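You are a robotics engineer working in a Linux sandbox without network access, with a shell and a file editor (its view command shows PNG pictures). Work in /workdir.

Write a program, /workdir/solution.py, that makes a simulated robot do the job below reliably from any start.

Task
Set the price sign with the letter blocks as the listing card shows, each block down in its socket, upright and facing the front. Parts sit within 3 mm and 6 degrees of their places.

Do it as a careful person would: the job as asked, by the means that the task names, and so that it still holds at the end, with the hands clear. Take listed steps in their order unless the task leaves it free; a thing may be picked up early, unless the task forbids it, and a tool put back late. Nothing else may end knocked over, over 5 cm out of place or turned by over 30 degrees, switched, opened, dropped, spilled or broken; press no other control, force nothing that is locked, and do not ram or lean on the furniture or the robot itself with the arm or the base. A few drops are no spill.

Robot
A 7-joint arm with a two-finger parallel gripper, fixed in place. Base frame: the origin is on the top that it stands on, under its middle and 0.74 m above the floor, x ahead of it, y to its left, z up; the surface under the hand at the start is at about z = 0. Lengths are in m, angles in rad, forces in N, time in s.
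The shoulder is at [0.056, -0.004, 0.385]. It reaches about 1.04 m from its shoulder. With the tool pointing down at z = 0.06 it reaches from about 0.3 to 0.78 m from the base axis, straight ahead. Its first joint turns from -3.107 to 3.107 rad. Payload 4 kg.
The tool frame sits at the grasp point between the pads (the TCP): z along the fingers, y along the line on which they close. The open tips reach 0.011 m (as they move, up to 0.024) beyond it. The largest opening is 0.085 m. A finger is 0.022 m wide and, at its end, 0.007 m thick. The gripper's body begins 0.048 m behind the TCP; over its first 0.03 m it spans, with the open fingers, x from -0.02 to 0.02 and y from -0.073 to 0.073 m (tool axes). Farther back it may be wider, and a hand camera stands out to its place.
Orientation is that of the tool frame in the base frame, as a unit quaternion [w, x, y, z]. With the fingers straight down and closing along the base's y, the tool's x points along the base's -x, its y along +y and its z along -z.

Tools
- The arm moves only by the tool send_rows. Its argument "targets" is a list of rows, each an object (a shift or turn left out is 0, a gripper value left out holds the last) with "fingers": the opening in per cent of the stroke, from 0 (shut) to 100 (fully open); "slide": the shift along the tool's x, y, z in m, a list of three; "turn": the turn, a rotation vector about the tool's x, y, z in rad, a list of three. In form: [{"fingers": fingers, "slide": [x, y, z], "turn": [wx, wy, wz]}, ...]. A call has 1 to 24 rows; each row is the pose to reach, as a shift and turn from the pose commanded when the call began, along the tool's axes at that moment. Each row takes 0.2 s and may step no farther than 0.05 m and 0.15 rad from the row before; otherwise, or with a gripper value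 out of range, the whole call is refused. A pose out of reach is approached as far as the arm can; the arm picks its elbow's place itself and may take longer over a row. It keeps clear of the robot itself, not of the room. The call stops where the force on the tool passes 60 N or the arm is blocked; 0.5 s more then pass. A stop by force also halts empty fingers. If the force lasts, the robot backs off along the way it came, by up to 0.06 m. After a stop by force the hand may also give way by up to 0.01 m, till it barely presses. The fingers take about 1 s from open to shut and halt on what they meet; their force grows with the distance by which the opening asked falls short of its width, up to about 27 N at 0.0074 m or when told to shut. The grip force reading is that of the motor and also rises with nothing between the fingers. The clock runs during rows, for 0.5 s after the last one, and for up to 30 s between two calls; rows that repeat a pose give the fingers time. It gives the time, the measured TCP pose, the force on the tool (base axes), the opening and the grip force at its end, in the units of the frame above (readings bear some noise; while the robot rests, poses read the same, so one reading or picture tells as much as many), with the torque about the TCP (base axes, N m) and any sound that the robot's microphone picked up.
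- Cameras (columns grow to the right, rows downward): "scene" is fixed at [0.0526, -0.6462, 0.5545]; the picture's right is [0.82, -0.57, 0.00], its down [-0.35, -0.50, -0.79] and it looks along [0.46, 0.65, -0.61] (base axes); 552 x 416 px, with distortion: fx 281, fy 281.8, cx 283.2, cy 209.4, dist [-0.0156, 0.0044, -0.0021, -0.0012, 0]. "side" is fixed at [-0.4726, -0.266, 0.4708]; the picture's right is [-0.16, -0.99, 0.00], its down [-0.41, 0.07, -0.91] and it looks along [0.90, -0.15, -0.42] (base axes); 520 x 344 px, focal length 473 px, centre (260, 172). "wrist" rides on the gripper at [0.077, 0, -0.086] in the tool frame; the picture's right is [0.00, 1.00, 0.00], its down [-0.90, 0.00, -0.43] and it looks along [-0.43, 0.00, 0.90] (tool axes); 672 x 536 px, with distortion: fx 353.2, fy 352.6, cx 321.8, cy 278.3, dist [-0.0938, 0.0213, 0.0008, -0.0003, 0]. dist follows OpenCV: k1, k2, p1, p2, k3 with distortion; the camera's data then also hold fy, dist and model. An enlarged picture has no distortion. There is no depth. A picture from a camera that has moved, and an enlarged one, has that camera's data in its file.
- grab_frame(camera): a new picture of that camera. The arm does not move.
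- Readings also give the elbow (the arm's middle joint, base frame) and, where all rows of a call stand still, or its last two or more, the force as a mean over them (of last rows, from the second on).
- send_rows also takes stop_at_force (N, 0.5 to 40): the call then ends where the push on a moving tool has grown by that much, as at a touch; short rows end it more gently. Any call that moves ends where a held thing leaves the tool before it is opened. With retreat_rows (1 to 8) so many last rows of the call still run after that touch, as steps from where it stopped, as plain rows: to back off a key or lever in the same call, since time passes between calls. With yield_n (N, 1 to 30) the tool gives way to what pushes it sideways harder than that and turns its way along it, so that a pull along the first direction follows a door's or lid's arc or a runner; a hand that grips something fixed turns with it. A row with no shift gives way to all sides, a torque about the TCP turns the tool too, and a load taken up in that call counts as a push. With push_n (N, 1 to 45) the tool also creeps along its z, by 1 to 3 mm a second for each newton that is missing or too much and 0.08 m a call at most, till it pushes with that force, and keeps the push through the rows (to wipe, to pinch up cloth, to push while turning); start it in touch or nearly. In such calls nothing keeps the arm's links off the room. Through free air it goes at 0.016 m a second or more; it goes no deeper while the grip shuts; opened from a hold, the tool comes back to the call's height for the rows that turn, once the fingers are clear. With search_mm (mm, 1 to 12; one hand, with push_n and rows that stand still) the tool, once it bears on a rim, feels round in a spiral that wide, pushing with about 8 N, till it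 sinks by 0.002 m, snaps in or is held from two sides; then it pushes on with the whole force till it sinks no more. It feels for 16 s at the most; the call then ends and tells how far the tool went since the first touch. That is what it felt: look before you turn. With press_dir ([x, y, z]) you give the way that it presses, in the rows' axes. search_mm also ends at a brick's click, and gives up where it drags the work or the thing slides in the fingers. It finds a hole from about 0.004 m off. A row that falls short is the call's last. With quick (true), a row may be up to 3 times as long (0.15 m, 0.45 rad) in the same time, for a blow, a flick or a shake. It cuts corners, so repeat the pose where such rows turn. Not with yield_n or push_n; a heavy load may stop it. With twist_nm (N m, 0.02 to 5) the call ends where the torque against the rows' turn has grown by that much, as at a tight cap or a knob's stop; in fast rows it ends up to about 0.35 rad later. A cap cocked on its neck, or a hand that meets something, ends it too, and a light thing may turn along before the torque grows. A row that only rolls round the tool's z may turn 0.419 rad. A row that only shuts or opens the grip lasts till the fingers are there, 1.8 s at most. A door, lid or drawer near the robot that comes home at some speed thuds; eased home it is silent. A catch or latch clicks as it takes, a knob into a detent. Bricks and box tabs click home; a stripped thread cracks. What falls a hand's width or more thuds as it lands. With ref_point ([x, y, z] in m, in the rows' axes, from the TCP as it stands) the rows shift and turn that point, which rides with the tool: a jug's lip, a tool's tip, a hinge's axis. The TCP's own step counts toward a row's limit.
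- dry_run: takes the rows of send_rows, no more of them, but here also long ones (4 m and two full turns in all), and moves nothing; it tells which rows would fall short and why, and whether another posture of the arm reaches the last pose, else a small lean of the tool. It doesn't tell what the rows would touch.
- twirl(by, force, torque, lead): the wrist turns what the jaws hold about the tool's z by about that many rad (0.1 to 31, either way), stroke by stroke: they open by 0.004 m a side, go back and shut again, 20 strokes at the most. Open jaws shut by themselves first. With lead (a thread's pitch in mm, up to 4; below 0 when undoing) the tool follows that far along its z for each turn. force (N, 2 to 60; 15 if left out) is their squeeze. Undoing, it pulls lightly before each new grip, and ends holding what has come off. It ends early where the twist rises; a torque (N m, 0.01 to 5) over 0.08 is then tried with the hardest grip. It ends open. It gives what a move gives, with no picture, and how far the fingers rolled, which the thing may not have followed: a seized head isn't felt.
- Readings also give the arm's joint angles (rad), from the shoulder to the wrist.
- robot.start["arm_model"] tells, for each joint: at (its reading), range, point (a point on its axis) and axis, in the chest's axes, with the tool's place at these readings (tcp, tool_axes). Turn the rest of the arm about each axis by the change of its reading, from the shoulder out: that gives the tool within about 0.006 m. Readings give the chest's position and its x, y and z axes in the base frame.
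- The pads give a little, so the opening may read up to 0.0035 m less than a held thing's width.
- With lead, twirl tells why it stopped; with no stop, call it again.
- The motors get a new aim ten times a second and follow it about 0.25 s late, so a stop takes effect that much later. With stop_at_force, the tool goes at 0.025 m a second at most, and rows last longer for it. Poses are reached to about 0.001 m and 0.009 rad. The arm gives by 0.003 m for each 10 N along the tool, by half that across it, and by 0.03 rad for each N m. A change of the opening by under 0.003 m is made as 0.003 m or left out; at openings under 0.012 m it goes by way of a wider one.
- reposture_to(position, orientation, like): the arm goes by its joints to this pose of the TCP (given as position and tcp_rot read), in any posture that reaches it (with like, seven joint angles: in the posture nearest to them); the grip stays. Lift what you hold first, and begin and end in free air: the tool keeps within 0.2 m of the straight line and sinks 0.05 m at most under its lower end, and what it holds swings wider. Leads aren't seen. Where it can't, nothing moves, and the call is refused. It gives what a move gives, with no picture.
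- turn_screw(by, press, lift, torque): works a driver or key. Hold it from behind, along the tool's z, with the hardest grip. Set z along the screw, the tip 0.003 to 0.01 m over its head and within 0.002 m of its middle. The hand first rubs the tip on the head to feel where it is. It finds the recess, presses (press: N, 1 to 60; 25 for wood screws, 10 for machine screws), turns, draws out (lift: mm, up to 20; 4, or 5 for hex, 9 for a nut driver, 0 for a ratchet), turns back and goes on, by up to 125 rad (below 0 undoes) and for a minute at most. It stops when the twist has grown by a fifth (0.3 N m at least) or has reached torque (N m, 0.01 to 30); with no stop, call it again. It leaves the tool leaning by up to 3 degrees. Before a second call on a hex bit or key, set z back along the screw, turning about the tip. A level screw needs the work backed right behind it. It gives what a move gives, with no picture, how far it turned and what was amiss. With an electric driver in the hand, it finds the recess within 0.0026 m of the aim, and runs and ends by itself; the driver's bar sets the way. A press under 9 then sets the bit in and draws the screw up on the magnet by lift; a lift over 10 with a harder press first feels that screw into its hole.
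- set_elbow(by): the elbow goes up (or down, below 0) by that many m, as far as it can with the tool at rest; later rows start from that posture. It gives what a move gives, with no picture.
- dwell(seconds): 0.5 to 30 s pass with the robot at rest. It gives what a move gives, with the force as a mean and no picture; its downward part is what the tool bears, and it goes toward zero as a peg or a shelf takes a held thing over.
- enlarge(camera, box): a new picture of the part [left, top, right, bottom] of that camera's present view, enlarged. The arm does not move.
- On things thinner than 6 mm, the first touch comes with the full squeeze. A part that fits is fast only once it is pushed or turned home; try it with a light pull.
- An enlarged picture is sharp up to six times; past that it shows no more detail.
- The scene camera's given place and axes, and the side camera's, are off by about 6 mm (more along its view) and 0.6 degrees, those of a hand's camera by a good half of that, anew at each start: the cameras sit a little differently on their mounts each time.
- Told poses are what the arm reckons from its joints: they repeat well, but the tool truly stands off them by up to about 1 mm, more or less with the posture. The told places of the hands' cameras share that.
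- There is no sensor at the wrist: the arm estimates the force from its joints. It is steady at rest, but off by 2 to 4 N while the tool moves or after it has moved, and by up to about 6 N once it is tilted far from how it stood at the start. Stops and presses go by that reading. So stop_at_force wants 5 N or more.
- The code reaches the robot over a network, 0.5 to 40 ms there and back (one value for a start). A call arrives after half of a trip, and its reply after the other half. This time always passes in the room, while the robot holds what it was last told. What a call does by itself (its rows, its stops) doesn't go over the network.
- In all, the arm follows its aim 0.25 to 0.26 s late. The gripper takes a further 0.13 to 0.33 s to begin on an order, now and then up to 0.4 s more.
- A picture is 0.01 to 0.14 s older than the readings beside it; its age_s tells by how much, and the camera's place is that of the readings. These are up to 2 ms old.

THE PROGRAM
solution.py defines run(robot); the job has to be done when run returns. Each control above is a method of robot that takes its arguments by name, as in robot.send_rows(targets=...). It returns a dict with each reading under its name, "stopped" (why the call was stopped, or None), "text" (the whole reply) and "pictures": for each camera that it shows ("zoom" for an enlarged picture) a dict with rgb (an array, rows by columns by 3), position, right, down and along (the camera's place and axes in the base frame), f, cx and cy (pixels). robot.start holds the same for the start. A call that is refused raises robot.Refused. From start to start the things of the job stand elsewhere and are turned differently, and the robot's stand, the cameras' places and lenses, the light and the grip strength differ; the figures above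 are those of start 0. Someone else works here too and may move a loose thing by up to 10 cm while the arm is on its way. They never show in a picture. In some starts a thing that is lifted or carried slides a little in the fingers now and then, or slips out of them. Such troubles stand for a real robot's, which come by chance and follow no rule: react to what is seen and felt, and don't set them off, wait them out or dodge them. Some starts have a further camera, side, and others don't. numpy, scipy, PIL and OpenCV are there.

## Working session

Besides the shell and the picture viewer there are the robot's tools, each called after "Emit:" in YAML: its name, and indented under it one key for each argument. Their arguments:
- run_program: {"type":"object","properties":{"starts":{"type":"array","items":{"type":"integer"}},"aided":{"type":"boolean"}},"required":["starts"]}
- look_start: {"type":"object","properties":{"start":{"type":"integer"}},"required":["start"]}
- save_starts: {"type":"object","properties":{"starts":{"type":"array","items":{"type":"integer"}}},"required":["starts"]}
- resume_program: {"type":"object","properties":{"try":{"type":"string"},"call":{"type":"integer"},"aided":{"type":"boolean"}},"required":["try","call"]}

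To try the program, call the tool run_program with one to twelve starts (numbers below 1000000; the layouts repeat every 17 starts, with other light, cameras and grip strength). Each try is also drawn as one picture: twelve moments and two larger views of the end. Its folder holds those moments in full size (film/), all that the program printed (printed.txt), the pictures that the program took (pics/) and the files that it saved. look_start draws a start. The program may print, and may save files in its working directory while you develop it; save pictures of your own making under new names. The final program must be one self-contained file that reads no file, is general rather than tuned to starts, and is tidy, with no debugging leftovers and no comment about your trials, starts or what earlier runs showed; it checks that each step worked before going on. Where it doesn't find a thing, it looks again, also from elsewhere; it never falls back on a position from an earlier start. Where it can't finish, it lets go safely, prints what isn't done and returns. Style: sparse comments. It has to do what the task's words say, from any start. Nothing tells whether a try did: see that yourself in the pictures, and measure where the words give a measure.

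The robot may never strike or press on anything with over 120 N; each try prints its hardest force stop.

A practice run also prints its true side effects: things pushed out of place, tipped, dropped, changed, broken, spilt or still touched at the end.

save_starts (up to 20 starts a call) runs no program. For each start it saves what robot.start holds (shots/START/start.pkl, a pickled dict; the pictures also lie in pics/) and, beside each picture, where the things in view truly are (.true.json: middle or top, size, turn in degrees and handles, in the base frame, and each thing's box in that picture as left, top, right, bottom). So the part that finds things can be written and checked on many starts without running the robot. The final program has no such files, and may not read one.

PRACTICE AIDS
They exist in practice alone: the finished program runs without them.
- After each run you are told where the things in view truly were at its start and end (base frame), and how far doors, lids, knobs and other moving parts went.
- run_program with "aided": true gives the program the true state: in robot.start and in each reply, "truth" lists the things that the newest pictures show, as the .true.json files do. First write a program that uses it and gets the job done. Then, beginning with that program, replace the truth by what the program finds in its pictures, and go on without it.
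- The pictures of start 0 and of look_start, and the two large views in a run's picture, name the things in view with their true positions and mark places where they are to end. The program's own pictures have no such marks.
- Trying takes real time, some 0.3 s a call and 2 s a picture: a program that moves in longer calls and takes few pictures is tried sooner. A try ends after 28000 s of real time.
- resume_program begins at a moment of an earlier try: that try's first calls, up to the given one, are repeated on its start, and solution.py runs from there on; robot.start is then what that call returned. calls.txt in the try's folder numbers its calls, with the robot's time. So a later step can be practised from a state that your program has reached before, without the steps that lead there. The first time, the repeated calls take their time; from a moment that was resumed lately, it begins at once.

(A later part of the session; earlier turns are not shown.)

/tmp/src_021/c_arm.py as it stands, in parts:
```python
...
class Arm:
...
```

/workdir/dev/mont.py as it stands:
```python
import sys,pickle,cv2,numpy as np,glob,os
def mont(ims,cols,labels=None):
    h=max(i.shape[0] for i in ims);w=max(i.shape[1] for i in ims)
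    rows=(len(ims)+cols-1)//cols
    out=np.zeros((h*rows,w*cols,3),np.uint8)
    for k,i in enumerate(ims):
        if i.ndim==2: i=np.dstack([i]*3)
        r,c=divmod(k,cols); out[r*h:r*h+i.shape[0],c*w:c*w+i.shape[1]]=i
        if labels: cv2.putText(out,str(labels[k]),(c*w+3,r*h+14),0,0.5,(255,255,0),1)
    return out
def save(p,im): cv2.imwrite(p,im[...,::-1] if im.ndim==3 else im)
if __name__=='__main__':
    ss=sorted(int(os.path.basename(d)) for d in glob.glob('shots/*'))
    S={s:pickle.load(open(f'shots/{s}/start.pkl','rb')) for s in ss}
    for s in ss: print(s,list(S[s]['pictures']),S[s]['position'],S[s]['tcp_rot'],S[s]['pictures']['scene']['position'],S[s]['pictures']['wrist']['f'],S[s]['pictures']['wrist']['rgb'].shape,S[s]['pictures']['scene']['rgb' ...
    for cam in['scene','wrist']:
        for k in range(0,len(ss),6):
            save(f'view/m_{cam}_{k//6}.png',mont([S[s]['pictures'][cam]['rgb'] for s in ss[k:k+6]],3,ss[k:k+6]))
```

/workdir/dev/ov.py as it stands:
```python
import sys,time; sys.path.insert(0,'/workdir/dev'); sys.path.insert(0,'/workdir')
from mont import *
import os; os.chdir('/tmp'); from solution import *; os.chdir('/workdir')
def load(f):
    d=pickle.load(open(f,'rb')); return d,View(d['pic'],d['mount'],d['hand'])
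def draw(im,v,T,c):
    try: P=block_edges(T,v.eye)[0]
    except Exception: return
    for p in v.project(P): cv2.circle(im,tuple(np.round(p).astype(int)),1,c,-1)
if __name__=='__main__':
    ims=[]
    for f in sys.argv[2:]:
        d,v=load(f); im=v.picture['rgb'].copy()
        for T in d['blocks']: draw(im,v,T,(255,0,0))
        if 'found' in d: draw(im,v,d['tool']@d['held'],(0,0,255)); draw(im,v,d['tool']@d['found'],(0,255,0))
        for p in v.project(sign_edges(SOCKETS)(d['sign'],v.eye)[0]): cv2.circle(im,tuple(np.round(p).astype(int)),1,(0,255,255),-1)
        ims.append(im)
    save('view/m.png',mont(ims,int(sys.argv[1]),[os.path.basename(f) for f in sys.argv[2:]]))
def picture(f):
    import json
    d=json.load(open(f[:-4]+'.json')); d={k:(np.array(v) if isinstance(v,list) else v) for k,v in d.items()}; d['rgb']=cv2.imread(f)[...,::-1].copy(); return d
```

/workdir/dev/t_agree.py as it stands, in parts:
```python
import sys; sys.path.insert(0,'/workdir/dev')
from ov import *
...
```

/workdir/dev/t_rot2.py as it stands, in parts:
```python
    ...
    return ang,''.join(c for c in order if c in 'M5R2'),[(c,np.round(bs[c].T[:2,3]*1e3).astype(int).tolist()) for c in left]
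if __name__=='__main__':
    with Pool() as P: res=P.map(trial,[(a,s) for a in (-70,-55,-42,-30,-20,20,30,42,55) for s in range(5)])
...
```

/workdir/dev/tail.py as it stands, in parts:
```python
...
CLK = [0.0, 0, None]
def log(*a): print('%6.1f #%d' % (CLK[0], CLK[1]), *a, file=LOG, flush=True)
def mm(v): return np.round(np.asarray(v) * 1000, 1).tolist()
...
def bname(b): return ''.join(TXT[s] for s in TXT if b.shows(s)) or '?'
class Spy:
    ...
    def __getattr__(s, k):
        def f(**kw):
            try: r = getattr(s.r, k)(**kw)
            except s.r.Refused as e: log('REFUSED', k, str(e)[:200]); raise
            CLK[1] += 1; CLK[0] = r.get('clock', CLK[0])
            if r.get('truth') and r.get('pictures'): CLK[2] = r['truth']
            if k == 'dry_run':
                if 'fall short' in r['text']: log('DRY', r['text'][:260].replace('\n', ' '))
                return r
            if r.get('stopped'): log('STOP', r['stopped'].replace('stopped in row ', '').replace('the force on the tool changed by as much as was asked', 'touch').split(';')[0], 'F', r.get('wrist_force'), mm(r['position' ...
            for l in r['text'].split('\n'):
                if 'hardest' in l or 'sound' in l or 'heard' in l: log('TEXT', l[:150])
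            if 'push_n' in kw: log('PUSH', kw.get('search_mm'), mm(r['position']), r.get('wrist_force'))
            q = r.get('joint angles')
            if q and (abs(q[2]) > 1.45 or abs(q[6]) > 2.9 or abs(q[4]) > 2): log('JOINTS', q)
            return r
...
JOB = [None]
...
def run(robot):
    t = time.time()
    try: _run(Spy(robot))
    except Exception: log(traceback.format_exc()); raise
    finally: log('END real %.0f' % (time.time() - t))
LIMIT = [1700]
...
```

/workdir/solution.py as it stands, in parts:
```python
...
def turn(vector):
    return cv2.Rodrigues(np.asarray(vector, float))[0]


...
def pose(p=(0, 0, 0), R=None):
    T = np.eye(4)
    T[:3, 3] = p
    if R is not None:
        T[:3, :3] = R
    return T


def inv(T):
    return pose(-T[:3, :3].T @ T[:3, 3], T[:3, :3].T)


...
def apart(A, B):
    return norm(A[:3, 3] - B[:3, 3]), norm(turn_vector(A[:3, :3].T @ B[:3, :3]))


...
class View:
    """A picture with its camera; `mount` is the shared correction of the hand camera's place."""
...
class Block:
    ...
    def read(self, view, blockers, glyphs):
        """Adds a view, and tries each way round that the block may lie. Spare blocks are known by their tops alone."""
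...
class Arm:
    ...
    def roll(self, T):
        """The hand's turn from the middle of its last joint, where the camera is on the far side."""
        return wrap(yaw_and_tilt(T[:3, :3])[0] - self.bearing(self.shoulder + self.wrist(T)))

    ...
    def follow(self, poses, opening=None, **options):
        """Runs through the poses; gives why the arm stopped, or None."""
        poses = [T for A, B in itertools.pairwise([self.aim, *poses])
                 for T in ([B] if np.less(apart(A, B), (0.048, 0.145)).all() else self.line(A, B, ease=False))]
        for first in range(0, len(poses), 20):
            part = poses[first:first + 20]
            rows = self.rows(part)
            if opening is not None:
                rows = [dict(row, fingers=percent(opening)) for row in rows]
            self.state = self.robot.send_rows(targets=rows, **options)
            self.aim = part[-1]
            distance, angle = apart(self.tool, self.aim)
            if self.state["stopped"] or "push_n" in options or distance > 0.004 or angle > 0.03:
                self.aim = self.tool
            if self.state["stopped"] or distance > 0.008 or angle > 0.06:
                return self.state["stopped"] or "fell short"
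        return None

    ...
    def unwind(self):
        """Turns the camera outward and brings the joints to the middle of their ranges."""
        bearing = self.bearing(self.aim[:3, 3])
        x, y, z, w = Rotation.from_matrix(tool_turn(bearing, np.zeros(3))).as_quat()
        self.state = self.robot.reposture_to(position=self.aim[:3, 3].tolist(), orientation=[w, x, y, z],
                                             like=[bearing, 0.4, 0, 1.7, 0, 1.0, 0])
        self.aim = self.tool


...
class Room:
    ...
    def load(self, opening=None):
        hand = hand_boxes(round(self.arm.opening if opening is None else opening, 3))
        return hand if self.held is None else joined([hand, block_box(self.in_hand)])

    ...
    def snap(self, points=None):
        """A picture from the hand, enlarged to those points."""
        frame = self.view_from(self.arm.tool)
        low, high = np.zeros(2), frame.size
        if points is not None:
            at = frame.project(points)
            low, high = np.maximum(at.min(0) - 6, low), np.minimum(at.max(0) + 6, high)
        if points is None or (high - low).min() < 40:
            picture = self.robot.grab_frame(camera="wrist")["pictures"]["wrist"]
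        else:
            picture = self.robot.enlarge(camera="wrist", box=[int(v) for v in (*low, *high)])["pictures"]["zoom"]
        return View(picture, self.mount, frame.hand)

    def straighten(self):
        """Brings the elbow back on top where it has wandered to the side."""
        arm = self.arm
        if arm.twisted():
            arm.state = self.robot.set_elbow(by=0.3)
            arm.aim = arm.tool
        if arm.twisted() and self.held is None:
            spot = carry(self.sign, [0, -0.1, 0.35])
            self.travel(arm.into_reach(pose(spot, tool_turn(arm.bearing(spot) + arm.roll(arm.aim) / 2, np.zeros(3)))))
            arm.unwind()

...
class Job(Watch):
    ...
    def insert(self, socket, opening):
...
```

```bash
cd /workdir; cat > dev/replay.py <<'EOF'
"""Replays a run's saved pictures through solution.py (built with dev/tail.py); moves are ideal."""
import sys, os, glob, json, pickle
sys.path.insert(0, '/workdir'); sys.path.insert(0, '/workdir/dev')
import numpy as np, cv2
from scipy.spatial.transform import Rotation
os.makedirs('/tmp/replay', exist_ok=True); os.chdir('/tmp/replay')
import solution as S
class Done(BaseException): pass
class Fake:
    class Refused(Exception): pass
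    def __init__(s, run, start, last):
        s.start = pickle.load(open(f'/workdir/shots/{start}/start.pkl', 'rb'))
        s.pics = [f for f in sorted(glob.glob(f'/workdir/runs/{run}/pics/*.png'), key=lambda f: int(os.path.basename(f).split('_')[0])) if '/000_' not in f]
        s.calls = [l.split() for l in open(f'/workdir/runs/{run}/calls.txt')]
        s.n = 0; s.last = last; s.state = {k: s.start[k] for k in ('position', 'tcp_rot', 'opening', 'joint angles')}
        s.T = S.pose(s.start['position'], Rotation.from_quat(np.roll(s.start['tcp_rot'], -1)).as_matrix())
        s.lens = S.inv(s.T) @ S.View(s.start['pictures']['wrist']).told
        s.opening = 0.085; s.k = 0
    def reply(s, name, **kw):
        s.n += 1
        if s.n > s.last: raise Done
        was = s.calls[s.n - 1]
        if was[3] != name: S.log('DIVERGE', s.n, was[3], name)
        return dict(position=s.T[:3, 3].tolist(), tcp_rot=np.roll(Rotation.from_matrix(s.T[:3, :3]).as_quat(), 1).tolist(), opening=s.opening,
                    stopped=None, text='', clock=float(was[1]), **{'joint angles': [0, .4, 0, 1.7, 0, 1, 0]}, **kw)
    def send_rows(s, targets, **o):
        r = targets[-1]; s.T = s.T @ S.pose(r['slide'], S.turn(r['turn']))
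        if 'fingers' in r: s.opening = max(r['fingers'] * 0.00085, 0.023)
        return s.reply('send_rows')
    def dry_run(s, **o): return s.reply('dry_run')
    def set_elbow(s, **o): return s.reply('set_elbow')
    def reposture_to(s, position, orientation, like):
        s.T = S.pose(position, Rotation.from_quat(np.roll(orientation, -1)).as_matrix()); return s.reply('reposture_to')
    def pic(s):
        f = s.pics[s.k]; s.k += 1
        if os.path.exists(f[:-4] + '.json'): d = json.load(open(f[:-4] + '.json'))
        else: d = dict(s.start['pictures'][f[:-4].split('_')[-1]])
        d = {k: (np.array(v) if isinstance(v, list) else v) for k, v in d.items()}; d['rgb'] = cv2.imread(f)[..., ::-1].copy()
        if 'scene' not in f and 'side' not in f:
            off = S.apart(S.View(d).told, s.T @ s.lens)
            if off[0] > 0.004: S.log('OFF', os.path.basename(f), np.round(off, 3))
        return d
    def grab_frame(s, camera): return s.reply('grab_frame', pictures={camera: s.pic()})
    def enlarge(s, **o): return s.reply('enlarge', pictures={'zoom': s.pic()})
def replay(run, start, last):
    try: S.run(Fake(run, start, last))
    except Done: pass
    return S.JOB[0]
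if __name__ == '__main__':
    job = replay(sys.argv[1], sys.argv[2], int(sys.argv[3]))
    print(open('log.txt').read()); print('card', job.card[:, :3].round(3), 'boards', job.boards[:, :6].round(3))
    for b in job.blocks: print(S.bname(b), b.sure, S.mm(b.T[:3, 3]), round(b.T[2, 2], 2), round(max(b.scores.values(), default=0), 3))
EOF
python3 dev/replay.py 024_start215 215 41 | cut -c1-260
```

```text
  24.0 #14 find_sign -> ([483.0, -36.3, -0.0], np.float64(-5.8), [1.9, -0.5, -6.1])
  31.6 #24 observe [240.3, 15.4, 48.0] gone [] new J(239,17,27)1.00 E(179,-46,27)1.00 ?~(177,16,27)0.67 ?~(241,-44,27)0.69 ?~(238,79,27)0.86 K(299,81,27)1.00 ?~(301,19,27)0.68 S~(176,78,27)1.00 $~(303,-43,27)1.00
  36.4 #27 observe [240.3, 15.4, 48.0] gone [] new ?~(238,56,27)0.88
  41.4 #30 observe [713.0, 22.1, 48.0] gone [] new ?~(715,23,27)0.76 X~(777,28,27)1.00 A(653,18,27)1.00 C(710,85,27)1.00 8~(659,-44,27)1.00 T(720,-39,27)1.00 1(772,90,27)0.99 ?~(648,80,27)0.68 ?~(782,-34,27)0.55
  46.8 #33 note_spares -> [('a', [177.0, 16.0]), ('b', [241.0, -44.0]), ('c', [238.0, 80.0]), ('d', [301.0, 19.0]), ('e', [238.0, 56.0]), ('f', [715.0, 23.0]), ('g', [649.0, 79.0]), ('h', [782.0, -34.0])]
  54.4 #36 examine $ $ [302.8, -42.4, 27.0] -> $ True 0.99 True
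  54.4 #36 note_spares -> [('a', [177.0, 16.0]), ('b', [240.0, -44.0]), ('c', [238.0, 80.0]), ('d', [301.0, 20.0]), ('e', [238.0, 56.0]), ('f', [715.0, 23.0]), ('g', [649.0, 79.0]), ('h', [782.0, -34.0])]
  62.2 #39 examine 8 8 [658.2, -43.9, 27.0] -> 8 True 0.99 True
  62.2 #39 note_spares -> [('a', [177.0, 16.0]), ('b', [240.0, -44.0]), ('c', [238.0, 80.0]), ('d', [301.0, 20.0]), ('e', [238.0, 56.0]), ('f', [715.0, 23.0]), ('g', [649.0, 79.0]), ('h', [782.0, -34.0])]
  67.6 #40 pick E to [531, -7, 51] up c1.65 tilt 30>30 roll 10>66 w24
  72.1 #41 END real 19

card [[0.511 0.326 0.116]
 [0.508 0.372 0.075]
 [0.494 0.616 1.   ]] boards [[0.24  0.015 0.    0.097 0.097 0.008]
 [0.713 0.022 0.    0.097 0.096 0.008]]
J True [239.1, 17.7, 27.0] 1.0 0.996
E True [178.8, -46.0, 27.0] 1.0 0.998
a True [177.1, 16.0, 27.0] 1.0 1.0
b True [240.5, -44.2, 27.0] 1.0 1.0
c True [237.7, 79.7, 27.0] 1.0 1.0
K True [299.4, 81.2, 27.0] 1.0 0.997
d True [301.0, 19.7, 27.0] 1.0 1.0
S True [175.5, 78.0, 27.0] 1.0 0.991
$ True [302.8, -42.4, 27.0] 1.0 0.992
e True [237.9, 55.8, 27.0] 1.0 1.0
f True [715.2, 22.9, 27.0] 1.0 1.0
X True [776.8, 28.1, 27.0] 1.0 0.994
A True [653.0, 18.0, 27.0] 1.0 0.996
C True [710.1, 84.3, 27.0] 1.0 0.997
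8 True [658.2, -43.9, 27.0] 1.0 0.994
T True [720.1, -38.7, 27.0] 1.0 0.999
1 True [771.7, 89.5, 27.0] 1.0 0.994
g True [648.5, 79.1, 27.0] 1.0 1.0
h True [781.9, -33.6, 27.0] 1.0 1.0
```

```bash
cd /workdir; python3 dev/replay.py 024_start215 215 330 | grep -v -E "  hold|  pre|release|note_spares" | cut -c1-240 | head -120; python3 dev/ov.py 2 /tmp/replay/024_obs.pkl /tmp/replay/027_obs.pkl
```

```text
  24.0 #14 find_sign -> ([483.0, -36.3, -0.0], np.float64(-5.8), [1.9, -0.5, -6.1])
  31.6 #24 observe [240.3, 15.4, 48.0] gone [] new J(239,17,27)1.00 E(179,-46,27)1.00 ?~(177,16,27)0.67 ?~(241,-44,27)0.69 ?~(238,79,27)0.86 K(299,81,27)1.00 ?~(301,19,27)0.68 S~(176,78,27)1.00 $~(303,-43,27)1.00
  36.4 #27 observe [240.3, 15.4, 48.0] gone [] new ?~(238,56,27)0.88
  41.4 #30 observe [713.0, 22.1, 48.0] gone [] new ?~(715,23,27)0.76 X~(777,28,27)1.00 A(653,18,27)1.00 C(710,85,27)1.00 8~(659,-44,27)1.00 T(720,-39,27)1.00 1(772,90,27)0.99 ?~(648,80,27)0.68 ?~(782,-34,27)0.55
  54.4 #36 examine $ $ [302.8, -42.4, 27.0] -> $ True 0.99 True
  62.2 #39 examine 8 8 [658.2, -43.9, 27.0] -> 8 True 0.99 True
  67.6 #40 pick E to [531, -7, 51] up c1.65 tilt 30>30 roll 10>66 w24
 100.7 #59 pick $ to [495, -72, 29] up c0.62 tilt 8>7 roll 9>88 w24
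 127.9 #75 DIVERGE 76 send_rows enlarge
 129.6 #76 DIVERGE 77 enlarge dry_run
 129.6 #77 pick S to [435, -66, 29] up c1.82 tilt 30>30 roll -16>3 w24
 129.6 #77 DIVERGE 78 dry_run send_rows
 133.2 #78 DIVERGE 79 send_rows enlarge
 137.1 #79 observe [175.5, 78.0, 27.0] gone [('e', [237.9, 55.8, 27.0])] new 
 137.1 #79 DIVERGE 80 enlarge send_rows
 139.2 #81 DIVERGE 82 send_rows enlarge
 141.6 #82 DIVERGE 83 enlarge send_rows
 144.8 #85 OFF 107_zoom.png [0.006 0.001]
 144.8 #85 DIVERGE 86 send_rows enlarge
 147.7 #86 DIVERGE 87 enlarge send_rows
 151.0 #88 OFF 110_zoom.png [0.011 0.002]
 158.7 #94 OFF 116_zoom.png [0.009 0.01 ]
 158.7 #95 search e
 158.7 #95 comb ([238.0, 56.0], True, {})
 164.9 #99 DIVERGE 100 set_elbow dry_run
 168.2 #100 DIVERGE 101 dry_run send_rows
 172.7 #102 DIVERGE 103 send_rows enlarge
 174.5 #103 DIVERGE 104 enlarge dry_run
 174.5 #104 DIVERGE 105 dry_run send_rows
 175.9 #105 DIVERGE 106 send_rows enlarge
 179.6 #106 comb ([177.0, 117.0], False, {})
 179.6 #106 DIVERGE 107 enlarge dry_run
 179.6 #107 DIVERGE 108 dry_run send_rows
 186.5 #108 DIVERGE 109 send_rows enlarge
 188.6 #109 comb ([336.0, 100.0], False, {})
 188.6 #109 DIVERGE 110 enlarge dry_run
 188.6 #110 DIVERGE 111 dry_run send_rows
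 190.0 #111 DIVERGE 112 send_rows enlarge
 192.1 #112 comb ([160.0, -43.0], False, {})
 192.1 #112 DIVERGE 113 enlarge dry_run
 192.1 #113 DIVERGE 114 dry_run send_rows
 193.4 #114 DIVERGE 115 send_rows enlarge
 196.5 #115 comb ([319.0, -59.0], False, {})
 196.5 #115 DIVERGE 116 enlarge dry_run
 196.5 #116 DIVERGE 117 set_elbow send_rows
 198.4 #117 DIVERGE 118 send_rows enlarge
 201.4 #118 comb ([18.0, 133.0], False, {})
 201.4 #118 comb ([1.0, -26.0], False, {})
 201.4 #118 comb ([177.0, 117.0], True, {})
 201.4 #118 DIVERGE 119 reposture_to dry_run
 203.7 #119 DIVERGE 120 dry_run send_rows
 203.8 #120 DIVERGE 121 send_rows enlarge
 206.9 #121 DIVERGE 122 enlarge dry_run
 206.9 #122 DIVERGE 123 dry_run send_rows
 208.4 #123 DIVERGE 124 send_rows enlarge
 210.7 #124 DIVERGE 125 enlarge dry_run
 210.7 #125 DIVERGE 126 dry_run send_rows
 215.2 #128 comb ([336.0, 100.0], True, {})
 220.9 #130 DIVERGE 131 send_rows enlarge
 224.0 #131 DIVERGE 132 enlarge dry_run
 224.1 #132 DIVERGE 133 dry_run send_rows
 238.5 #137 DIVERGE 138 send_rows enlarge
 240.2 #138 comb ([160.0, -43.0], True, {})
 240.2 #138 DIVERGE 139 enlarge dry_run
 240.2 #139 DIVERGE 140 dry_run send_rows
 241.6 #140 DIVERGE 141 send_rows enlarge
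 245.9 #141 DIVERGE 142 enlarge dry_run
 245.9 #142 DIVERGE 143 set_elbow send_rows
 253.3 #143 DIVERGE 144 dry_run enlarge
 253.4 #144 DIVERGE 145 send_rows dry_run
 255.9 #145 DIVERGE 146 enlarge send_rows
 256.0 #146 DIVERGE 147 set_elbow send_rows
 257.9 #147 DIVERGE 148 send_rows enlarge
 260.8 #148 comb ([319.0, -59.0], True, {})
 260.8 #148 DIVERGE 149 reposture_to dry_run
 263.8 #149 DIVERGE 150 dry_run send_rows
 263.9 #150 DIVERGE 151 send_rows enlarge
 266.6 #151 DIVERGE 152 enlarge dry_run
 266.6 #152 DIVERGE 153 dry_run send_rows
 267.5 #153 DIVERGE 154 send_rows enlarge
 272.0 #154 DIVERGE 155 send_rows dry_run
 272.7 #155 DIVERGE 156 enlarge send_rows
 272.7 #156 DIVERGE 157 dry_run enlarge
 278.7 #157 comb ([18.0, 133.0], True, {})
 278.7 #157 comb ([1.0, -26.0], True, {})
 278.7 #157 comb ([495.0, 83.0], True, {})
 278.7 #157 DIVERGE 158 send_rows dry_run
 282.1 #158 DIVERGE 159 enlarge send_rows
 282.1 #159 DIVERGE 160 dry_run enlarge
 283.1 #160 DIVERGE 161 send_rows dry_run
 286.4 #161 DIVERGE 162 enlarge send_rows
 286.5 #162 DIVERGE 163 dry_run enlarge
 287.5 #163 DIVERGE 164 send_rows dry_run
 291.8 #164 DIVERGE 165 enlarge send_rows
 291.8 #165 DIVERGE 166 dry_run enlarge
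 298.4 #166 comb ([143.0, -202.0], True, {})
 298.4 #166 DIVERGE 167 send_rows dry_run
 301.9 #167 DIVERGE 168 enlarge send_rows
 301.9 #168 DIVERGE 169 dry_run enlarge
 302.7 #169 DIVERGE 170 send_rows dry_run
 305.4 #170 DIVERGE 171 enlarge send_rows
 305.4 #171 DIVERGE 172 dry_run send_rows
 306.2 #172 DIVERGE 173 send_rows enlarge
 310.5 #173 DIVERGE 174 enlarge dry_run
 310.5 #174 DIVERGE 175 dry_run send_rows
 319.8 #177 comb ([479.0, -76.0], True, {})
 319.8 #177 DIVERGE 178 set_elbow dry_run
 321.6 #178 DIVERGE 179 dry_run send_rows
 326.2 #180 DIVERGE 181 send_rows enlarge
 327.5 #181 DIVERGE 182 enlarge dry_run
 327.5 #182 DIVERGE 183 dry_run send_rows
 328.0 #183 DIVERGE 184 send_rows enlarge
 332.5 #184 DIVERGE 185 send_rows dry_run
 334.4 #185 DIVERGE 186 enlarge send_rows
 334.4 #186 DIVERGE 187 dry_run send_rows
 339.9 #187 DIVERGE 188 send_rows enlarge
 344.4 #188 comb ([303.0, -219.0], True, {})
 344.4 #188 DIVERGE 189 send_rows dry_run
 345.4 #189 DIVERGE 190 enlarge send_rows
 345.4 #190 DIVERGE 191 dry_run enlarge
```

View /workdir/view/m.png

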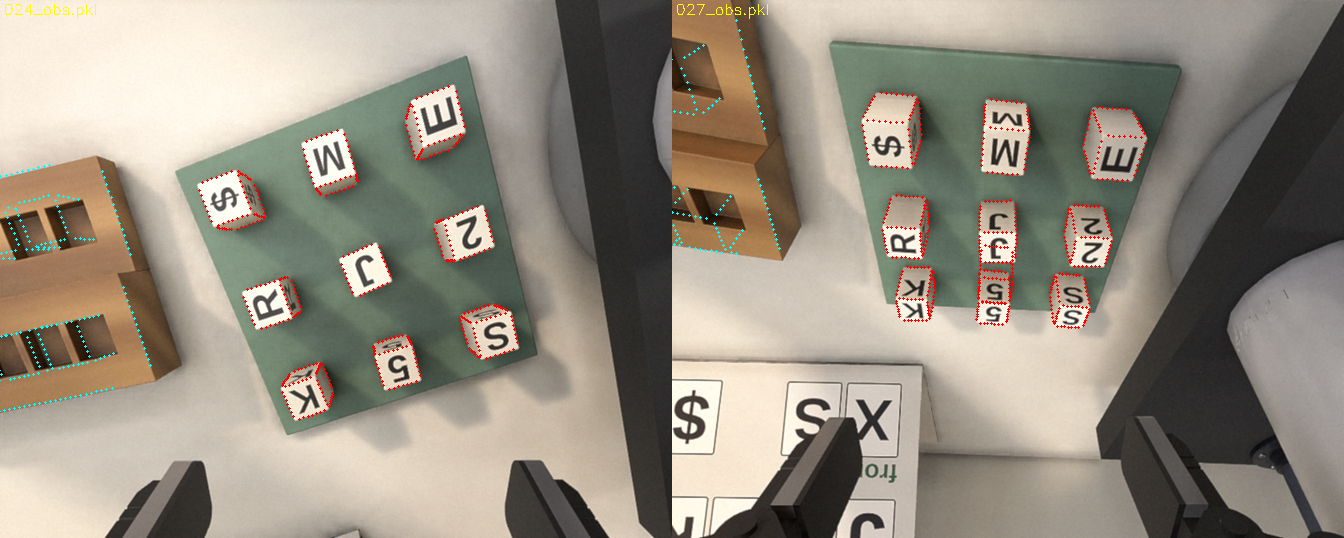

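```bash
cd /workdir; python3 - <<'EOF'
s=open('dev/replay.py').read()
s=s.replace('''        s.n += 1
        if s.n > s.last: raise Done
        was = s.calls[s.n - 1]
        if was[3] != name: S.log('DIVERGE', s.n, was[3], name)
''','''        while name != 'send_rows' and s.calls[s.n][3] == 'send_rows': s.n += 1
        if s.calls[s.n][3] == name: s.n += 1
        elif name != 'send_rows': S.log('DIVERGE', s.n, s.calls[s.n][3], name)
        if s.n >= s.last: raise Done
        was = s.calls[s.n - 1]; S.CLK[1] = s.n - 1
''')
s=s.replace('''    def dry_run(s, **o): return s.reply('dry_run')''','''    def dry_run(s, **o):
        r = s.reply('dry_run')
        if s.calls[s.n][3] != 'send_rows': r['text'] = 'fall short'
        return r
    def twisted(s):
        k = s.n
        if s.calls[k - 1][3] != 'set_elbow': return s.calls[k][3] == 'set_elbow'
        while s.calls[k][3] == 'send_rows': k += 1
        return s.calls[k][3] == 'reposture_to' ''')
s=s.replace('''    try: S.run(Fake(run, start, last))''','''    fake = Fake(run, start, last); S.Arm.twisted = lambda a: fake.twisted(); S.LIMIT[0] = 9999
    try: S.run(fake)''')
s=s.replace('''            if off[0] > 0.004: S.log('OFF', os.path.basename(f), np.round(off, 3))''','''            if off[0] > 0.02: S.log('OFF', os.path.basename(f), np.round(off, 3))''')
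open('dev/replay.py','w').write(s)
EOF
timeout 560 python3 dev/replay.py 024_start215 215 480 > /tmp/rp.txt; grep -v -E "  hold|  pre|release|note_spares|STRAIGHTEN|DRY" /tmp/replay/log.txt | cut -c1-200 | tail -n +8 | head -130
```

```text
 100.7 #59 pick $ to [495, -72, 29] up c0.62 tilt 8>7 roll 9>88 w24
 133.2 #78 pick S to [435, -66, 29] up c1.82 tilt 30>30 roll -16>3 w24
 137.1 #80 observe [175.5, 78.0, 27.0] gone [('e', [237.9, 55.8, 27.0])] new 
 158.7 #95 search e
 158.7 #95 comb ([238.0, 56.0], True, {})
 179.6 #107 comb ([177.0, 117.0], False, {})
 188.6 #110 comb ([336.0, 100.0], False, {})
 192.1 #113 comb ([160.0, -43.0], False, {})
 196.5 #116 comb ([319.0, -59.0], False, {})
 206.9 #122 comb ([18.0, 133.0], False, {})
 206.9 #122 comb ([1.0, -26.0], False, {})
 206.9 #122 comb ([177.0, 117.0], True, {})
 224.1 #132 comb ([336.0, 100.0], True, {})
 245.9 #142 comb ([160.0, -43.0], True, {})
 272.7 #156 comb ([319.0, -59.0], True, {})
 291.8 #165 comb ([18.0, 133.0], True, {})
 291.8 #165 comb ([1.0, -26.0], True, {})
 291.8 #165 comb ([495.0, 83.0], True, {})
 310.5 #174 comb ([143.0, -202.0], True, {})
 334.4 #186 comb ([479.0, -76.0], True, {})
 354.8 #197 comb ([303.0, -219.0], True, {})
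 373.8 #207 comb ([-16.0, -185.0], True, {})
 399.2 #219 comb ([462.0, -235.0], True, {})
 420.6 #230 comb ([654.0, 66.0], True, {})
 439.5 #239 comb ([638.0, -93.0], True, {})
 459.2 #249 comb ([621.0, -252.0], True, {})
 478.8 #259 comb ([814.0, 49.0], True, {})
 495.6 #269 comb ([797.0, -110.0], True, {})
 511.9 #279 comb ([780.0, -269.0], True, {})
 528.0 #288 comb ([973.0, 32.0], True, {})
 546.1 #298 comb ([956.0, -127.0], True, {})
 556.4 #307 comb ([939.0, -286.0], True, {})
 567.0 #316 search -> False
 567.0 #316 search e
 567.0 #316 comb ([238.0, 56.0], True, {})
 593.1 #328 comb ([177.0, 116.0], False, {})
 601.6 #331 comb ([336.0, 100.0], False, {})
 604.9 #334 comb ([161.0, -43.0], False, {})
 609.1 #337 comb ([320.0, -60.0], False, {})
 619.9 #343 comb ([18.0, 133.0], False, {})
 619.9 #343 comb ([1.0, -26.0], False, {})
 619.9 #343 comb ([177.0, 116.0], True, {})
 636.7 #353 comb ([336.0, 100.0], True, {})
 658.6 #363 comb ([161.0, -43.0], True, {})
 685.5 #377 comb ([320.0, -60.0], True, {})
 707.0 #387 comb ([18.0, 133.0], True, {})
 707.0 #387 comb ([1.0, -26.0], True, {})
 707.0 #387 comb ([495.0, 83.0], True, {})
 727.2 #396 observe [495.4, 82.9, 48.0] gone [] new ?~(508,-7,63)0.00
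 727.2 #396 comb ([508.0, -7.0], True, {'recentre': False})
 744.5 #398 OFF 448_wrist.png [0.203 0.454]
 744.5 #398 DIVERGE 398 grab_frame enlarge
 744.5 #398 DIVERGE 398 grab_frame dry_run
 744.5 #398 DIVERGE 398 grab_frame dry_run
 744.5 #398 DIVERGE 398 grab_frame dry_run
 744.5 #398 DIVERGE 398 grab_frame dry_run
 744.5 #398 DIVERGE 398 grab_frame dry_run
 744.5 #398 DIVERGE 398 grab_frame dry_run
 744.5 #398 DIVERGE 398 grab_frame dry_run
 744.5 #398 DIVERGE 398 grab_frame dry_run
 744.5 #398 DIVERGE 398 grab_frame dry_run
 744.5 #398 DIVERGE 398 grab_frame dry_run
 744.5 #398 DIVERGE 398 grab_frame dry_run
 744.5 #398 DIVERGE 398 grab_frame dry_run
 744.5 #398 DIVERGE 398 grab_frame dry_run
 744.5 #398 DIVERGE 398 grab_frame dry_run
 744.5 #398 DIVERGE 398 grab_frame dry_run
 744.5 #398 DIVERGE 398 grab_frame dry_run
 744.5 #398 DIVERGE 398 grab_frame dry_run
 744.5 #398 DIVERGE 398 grab_frame dry_run
 744.5 #398 DIVERGE 398 grab_frame dry_run
 744.5 #398 DIVERGE 398 grab_frame dry_run
 744.5 #398 DIVERGE 398 grab_frame dry_run
 744.5 #398 DIVERGE 398 grab_frame dry_run
 744.5 #398 DIVERGE 398 grab_frame dry_run
 744.5 #398 DIVERGE 398 grab_frame dry_run
 744.5 #398 DIVERGE 398 grab_frame dry_run
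 744.5 #398 DIVERGE 398 grab_frame dry_run
 744.5 #398 DIVERGE 398 grab_frame dry_run
 744.5 #398 DIVERGE 398 grab_frame dry_run
 744.5 #398 DIVERGE 398 grab_frame dry_run
 744.5 #398 DIVERGE 398 grab_frame dry_run
 744.5 #398 DIVERGE 398 grab_frame dry_run
 744.5 #398 DIVERGE 398 grab_frame dry_run
 744.5 #398 DIVERGE 398 grab_frame dry_run
 744.5 #398 DIVERGE 398 grab_frame dry_run
 744.5 #398 DIVERGE 398 grab_frame dry_run
 744.5 #398 DIVERGE 398 grab_frame dry_run
 744.5 #398 DIVERGE 398 grab_frame dry_run
 744.5 #398 DIVERGE 398 grab_frame dry_run
 744.5 #398 DIVERGE 398 grab_frame dry_run
 744.5 #398 DIVERGE 398 grab_frame dry_run
 744.5 #398 DIVERGE 398 grab_frame dry_run
 744.5 #398 DIVERGE 398 grab_frame dry_run
 744.5 #398 DIVERGE 398 grab_frame dry_run
 744.5 #398 DIVERGE 398 grab_frame dry_run
 744.5 #398 DIVERGE 398 grab_frame dry_run
 744.5 #398 DIVERGE 398 grab_frame dry_run
 744.5 #398 DIVERGE 398 grab_frame dry_run
 744.5 #398 DIVERGE 398 grab_frame dry_run
 744.5 #398 DIVERGE 398 grab_frame dry_run
 744.5 #398 DIVERGE 398 grab_frame dry_run
 744.5 #398 DIVERGE 398 grab_frame dry_run
 744.5 #398 DIVERGE 398 grab_frame dry_run
 744.5 #398 DIVERGE 398 grab_frame dry_run
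 744.5 #398 DIVERGE 398 grab_frame dry_run
 744.5 #398 DIVERGE 398 grab_frame dry_run
 744.5 #398 DIVERGE 398 grab_frame dry_run
 744.5 #398 DIVERGE 398 grab_frame dry_run
 744.5 #398 DIVERGE 398 grab_frame dry_run
 744.5 #398 DIVERGE 398 grab_frame dry_run
 744.5 #398 DIVERGE 398 grab_frame dry_run
 744.5 #398 DIVERGE 398 grab_frame dry_run
 744.5 #398 DIVERGE 398 grab_frame dry_run
 744.5 #398 DIVERGE 398 grab_frame dry_run
 744.5 #398 DIVERGE 398 grab_frame dry_run
 744.5 #398 DIVERGE 398 grab_frame dry_run
 744.5 #398 DIVERGE 398 grab_frame dry_run
 744.5 #398 DIVERGE 398 grab_frame dry_run
 744.5 #398 DIVERGE 398 grab_frame dry_run
 744.5 #398 DIVERGE 398 grab_frame dry_run
 744.5 #398 DIVERGE 398 grab_frame dry_run
 744.5 #398 DIVERGE 398 grab_frame dry_run
 744.5 #398 DIVERGE 398 grab_frame dry_run
 744.5 #398 DIVERGE 398 grab_frame dry_run
 744.5 #398 DIVERGE 398 grab_frame dry_run
 744.5 #398 DIVERGE 398 grab_frame dry_run
 744.5 #398 DIVERGE 398 grab_frame dry_run
 744.5 #398 DIVERGE 398 grab_frame dry_run
 744.5 #398 DIVERGE 398 grab_frame dry_run
```

```bash
cd /workdir; ls /tmp/replay | tail -5; sed -n 392,412p runs/024_start215/calls.txt | awk '{printf "%s:%s:%s  ", $1,$2,$4}'; python3 dev/ov.py 3 $(ls /tmp/replay/3*_obs.pkl | awk -F/ '$4>="390" && $4<"397"')
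```

```text
390_obs.pkl
393_obs.pkl
396_obs.pkl
398_obs.pkl
log.txt
392:722.1:send_rows  393:722.1:enlarge  394:722.9:dry_run  395:727.2:send_rows  396:727.2:enlarge  397:742.2:dry_run  398:744.5:send_rows  399:744.5:grab_frame  400:752.6:dry_run  401:757.1:send_rows  402:758.0:send_rows  403:758.0:enlarge  404:760.0:send_rows  405:762.3:send_rows  406:762.3:enlarge  407:763.7:send_rows  408:765.6:send_rows  409:767.7:send_rows  410:767.7:enlarge  411:770.1:send_rows  412:770.1:enlarge  
```

View /workdir/view/m.png

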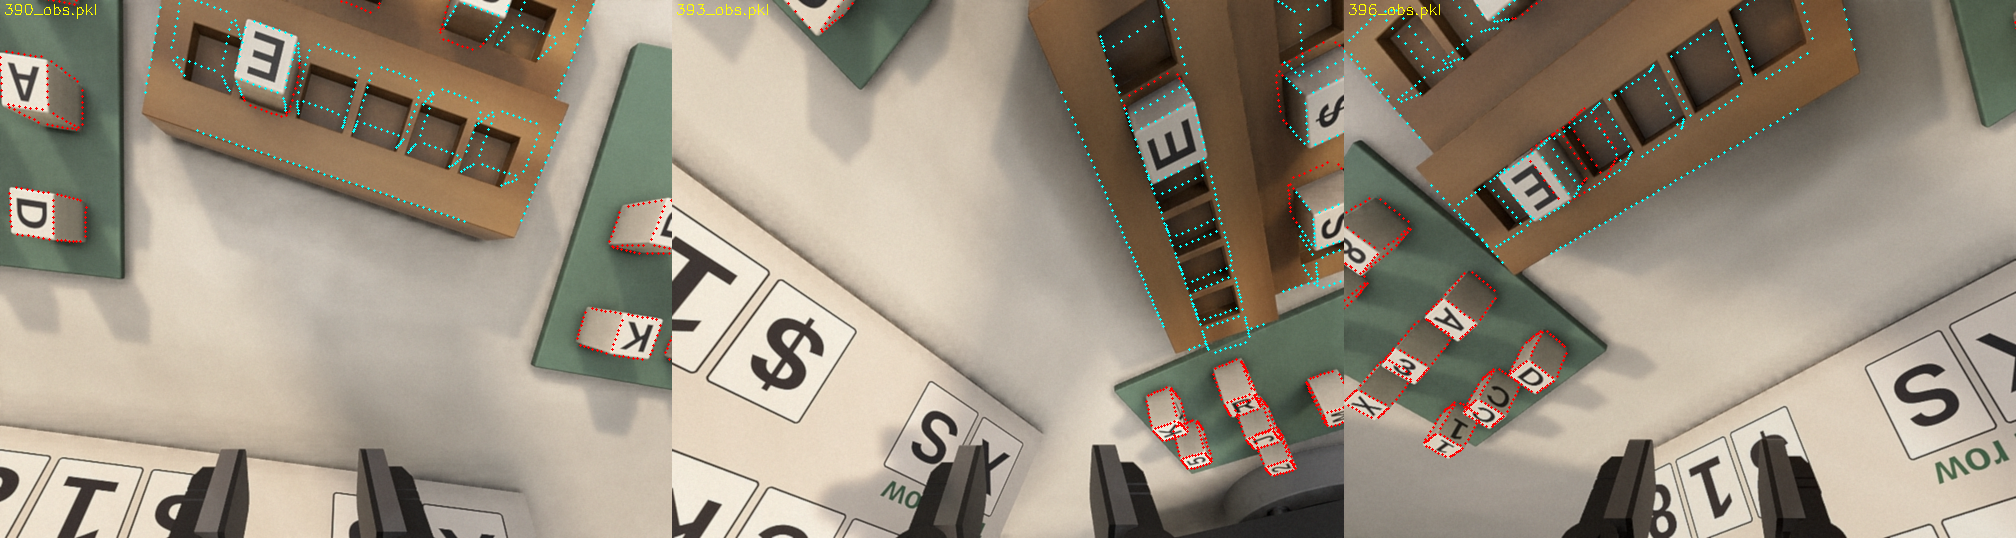

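```bash
cd /workdir; python3 - <<'EOF'
import sys,glob; sys.path.insert(0,'dev')
from mont import *
import cv2
fs=sorted([f for f in glob.glob('runs/024_start215/pics/*.png') if int(f.split('/')[-1].split('_')[0])>=448],key=lambda f:int(f.split('/')[-1].split('_')[0]))
print(len(fs))
fs=fs[:42]
ims=[cv2.resize(cv2.imread(f)[...,::-1],(280,220)) for f in fs]
save('view/m.png',mont(ims,7,[f.split('/')[-1] for f in fs]))
EOF
```

```text
84
```

View /workdir/view/m.png

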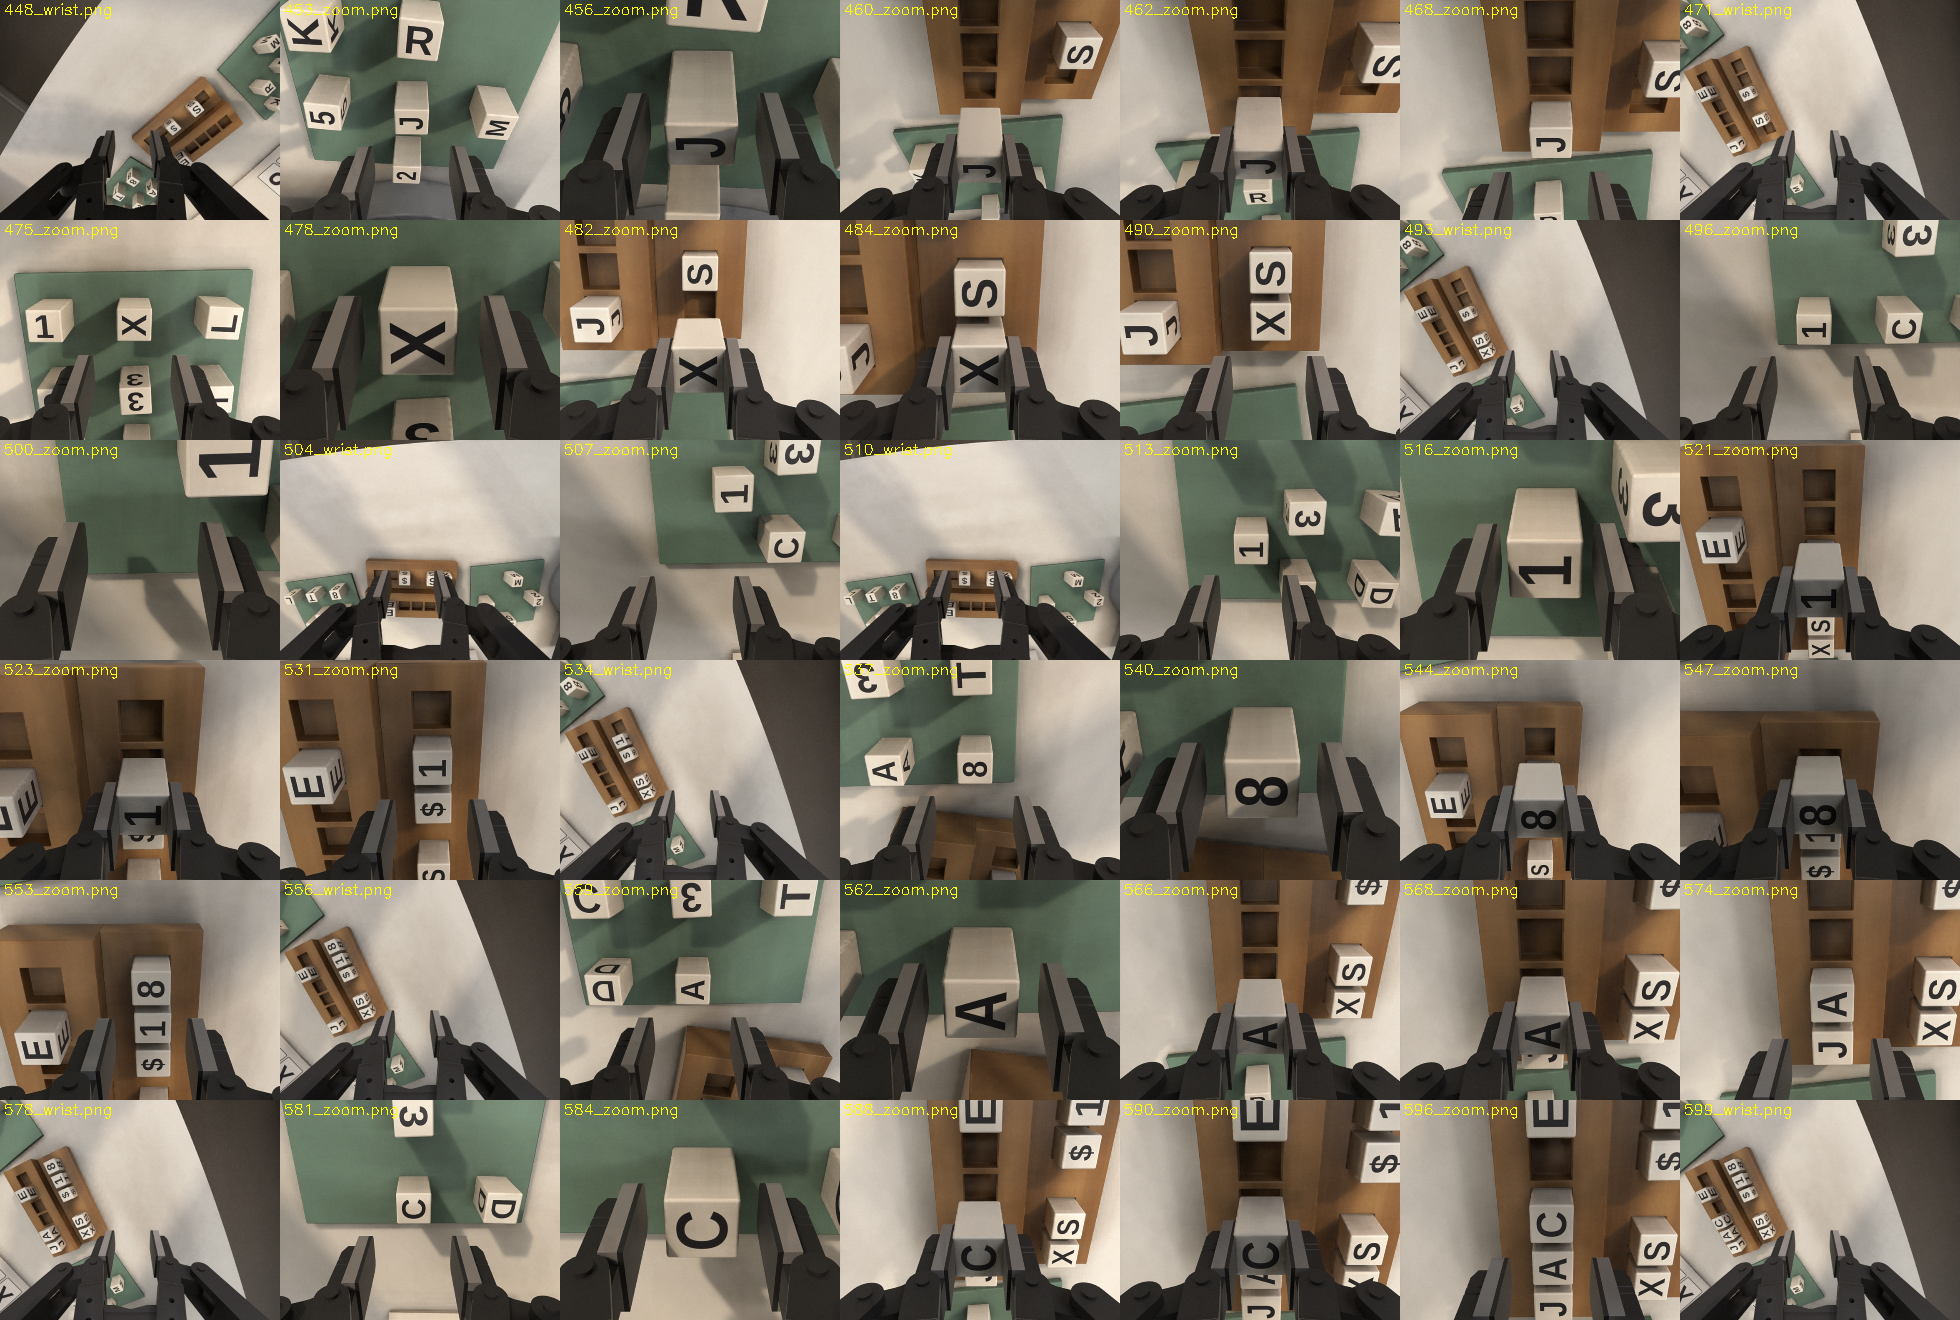

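```bash
cd /workdir; python3 - <<'EOF'
import sys,glob; sys.path.insert(0,'dev')
from mont import *
import cv2
fs=sorted([f for f in glob.glob('runs/024_start215/pics/*.png') if int(f.split('/')[-1].split('_')[0])>=448],key=lambda f:int(f.split('/')[-1].split('_')[0]))
fs=fs[42:]
ims=[cv2.resize(cv2.imread(f)[...,::-1],(250,200)) for f in fs]
save('view/m.png',mont(ims,7,[f.split('/')[-1] for f in fs]))
EOF
tail -n +560 runs/024_start215/calls.txt | awk '{printf "%s:%s ", $1,substr($4,1,4)}'
```

```text
560:send 561:send 562:enla 563:dry_ 564:send 565:grab 566:dry_ 567:send 568:send 569:enla 570:dry_ 571:send 572:grab 573:dry_ 574:send 575:send 576:enla 577:dry_ 578:send 579:grab 580:dry_ 581:send 582:send 583:enla 584:dry_ 585:send 586:grab 587:dry_ 588:send 589:send 590:enla 591:set_ 592:dry_ 593:send 594:grab 595:dry_ 596:send 597:enla 598:dry_ 599:send 600:grab 601:dry_ 602:send 603:send 604:enla 605:dry_ 606:send 607:grab 608:dry_ 609:send 610:send 611:enla 612:dry_ 613:send 614:grab 615:dry_ 616:send 617:send 618:enla 619:dry_ 620:send 621:grab 622:dry_ 623:send 624:send 625:enla 626:dry_ 627:send 628:grab 629:dry_ 630:send 631:send 632:enla 633:dry_ 634:send 635:grab 636:dry_ 637:send 638:send 639:enla 640:dry_ 641:send 642:grab 643:dry_ 644:send 645:enla 646:dry_ 647:send 648:grab 649:dry_ 650:send 651:send 652:enla 653:dry_ 654:send 655:grab 656:dry_ 657:send 658:send 659:enla 660:dry_ 661:send 662:grab 663:dry_ 664:send 665:send 666:enla 667:dry_ 668:send 669:grab 670:dry_ 671:send 672:send 673:enla 674:dry_ 675:send 676:grab 677:dry_ 678:send 679:send 680:enla 681:dry_ 682:send 683:grab 684:dry_ 685:send 686:send 687:enla 688:dry_ 689:send 690:enla 
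```

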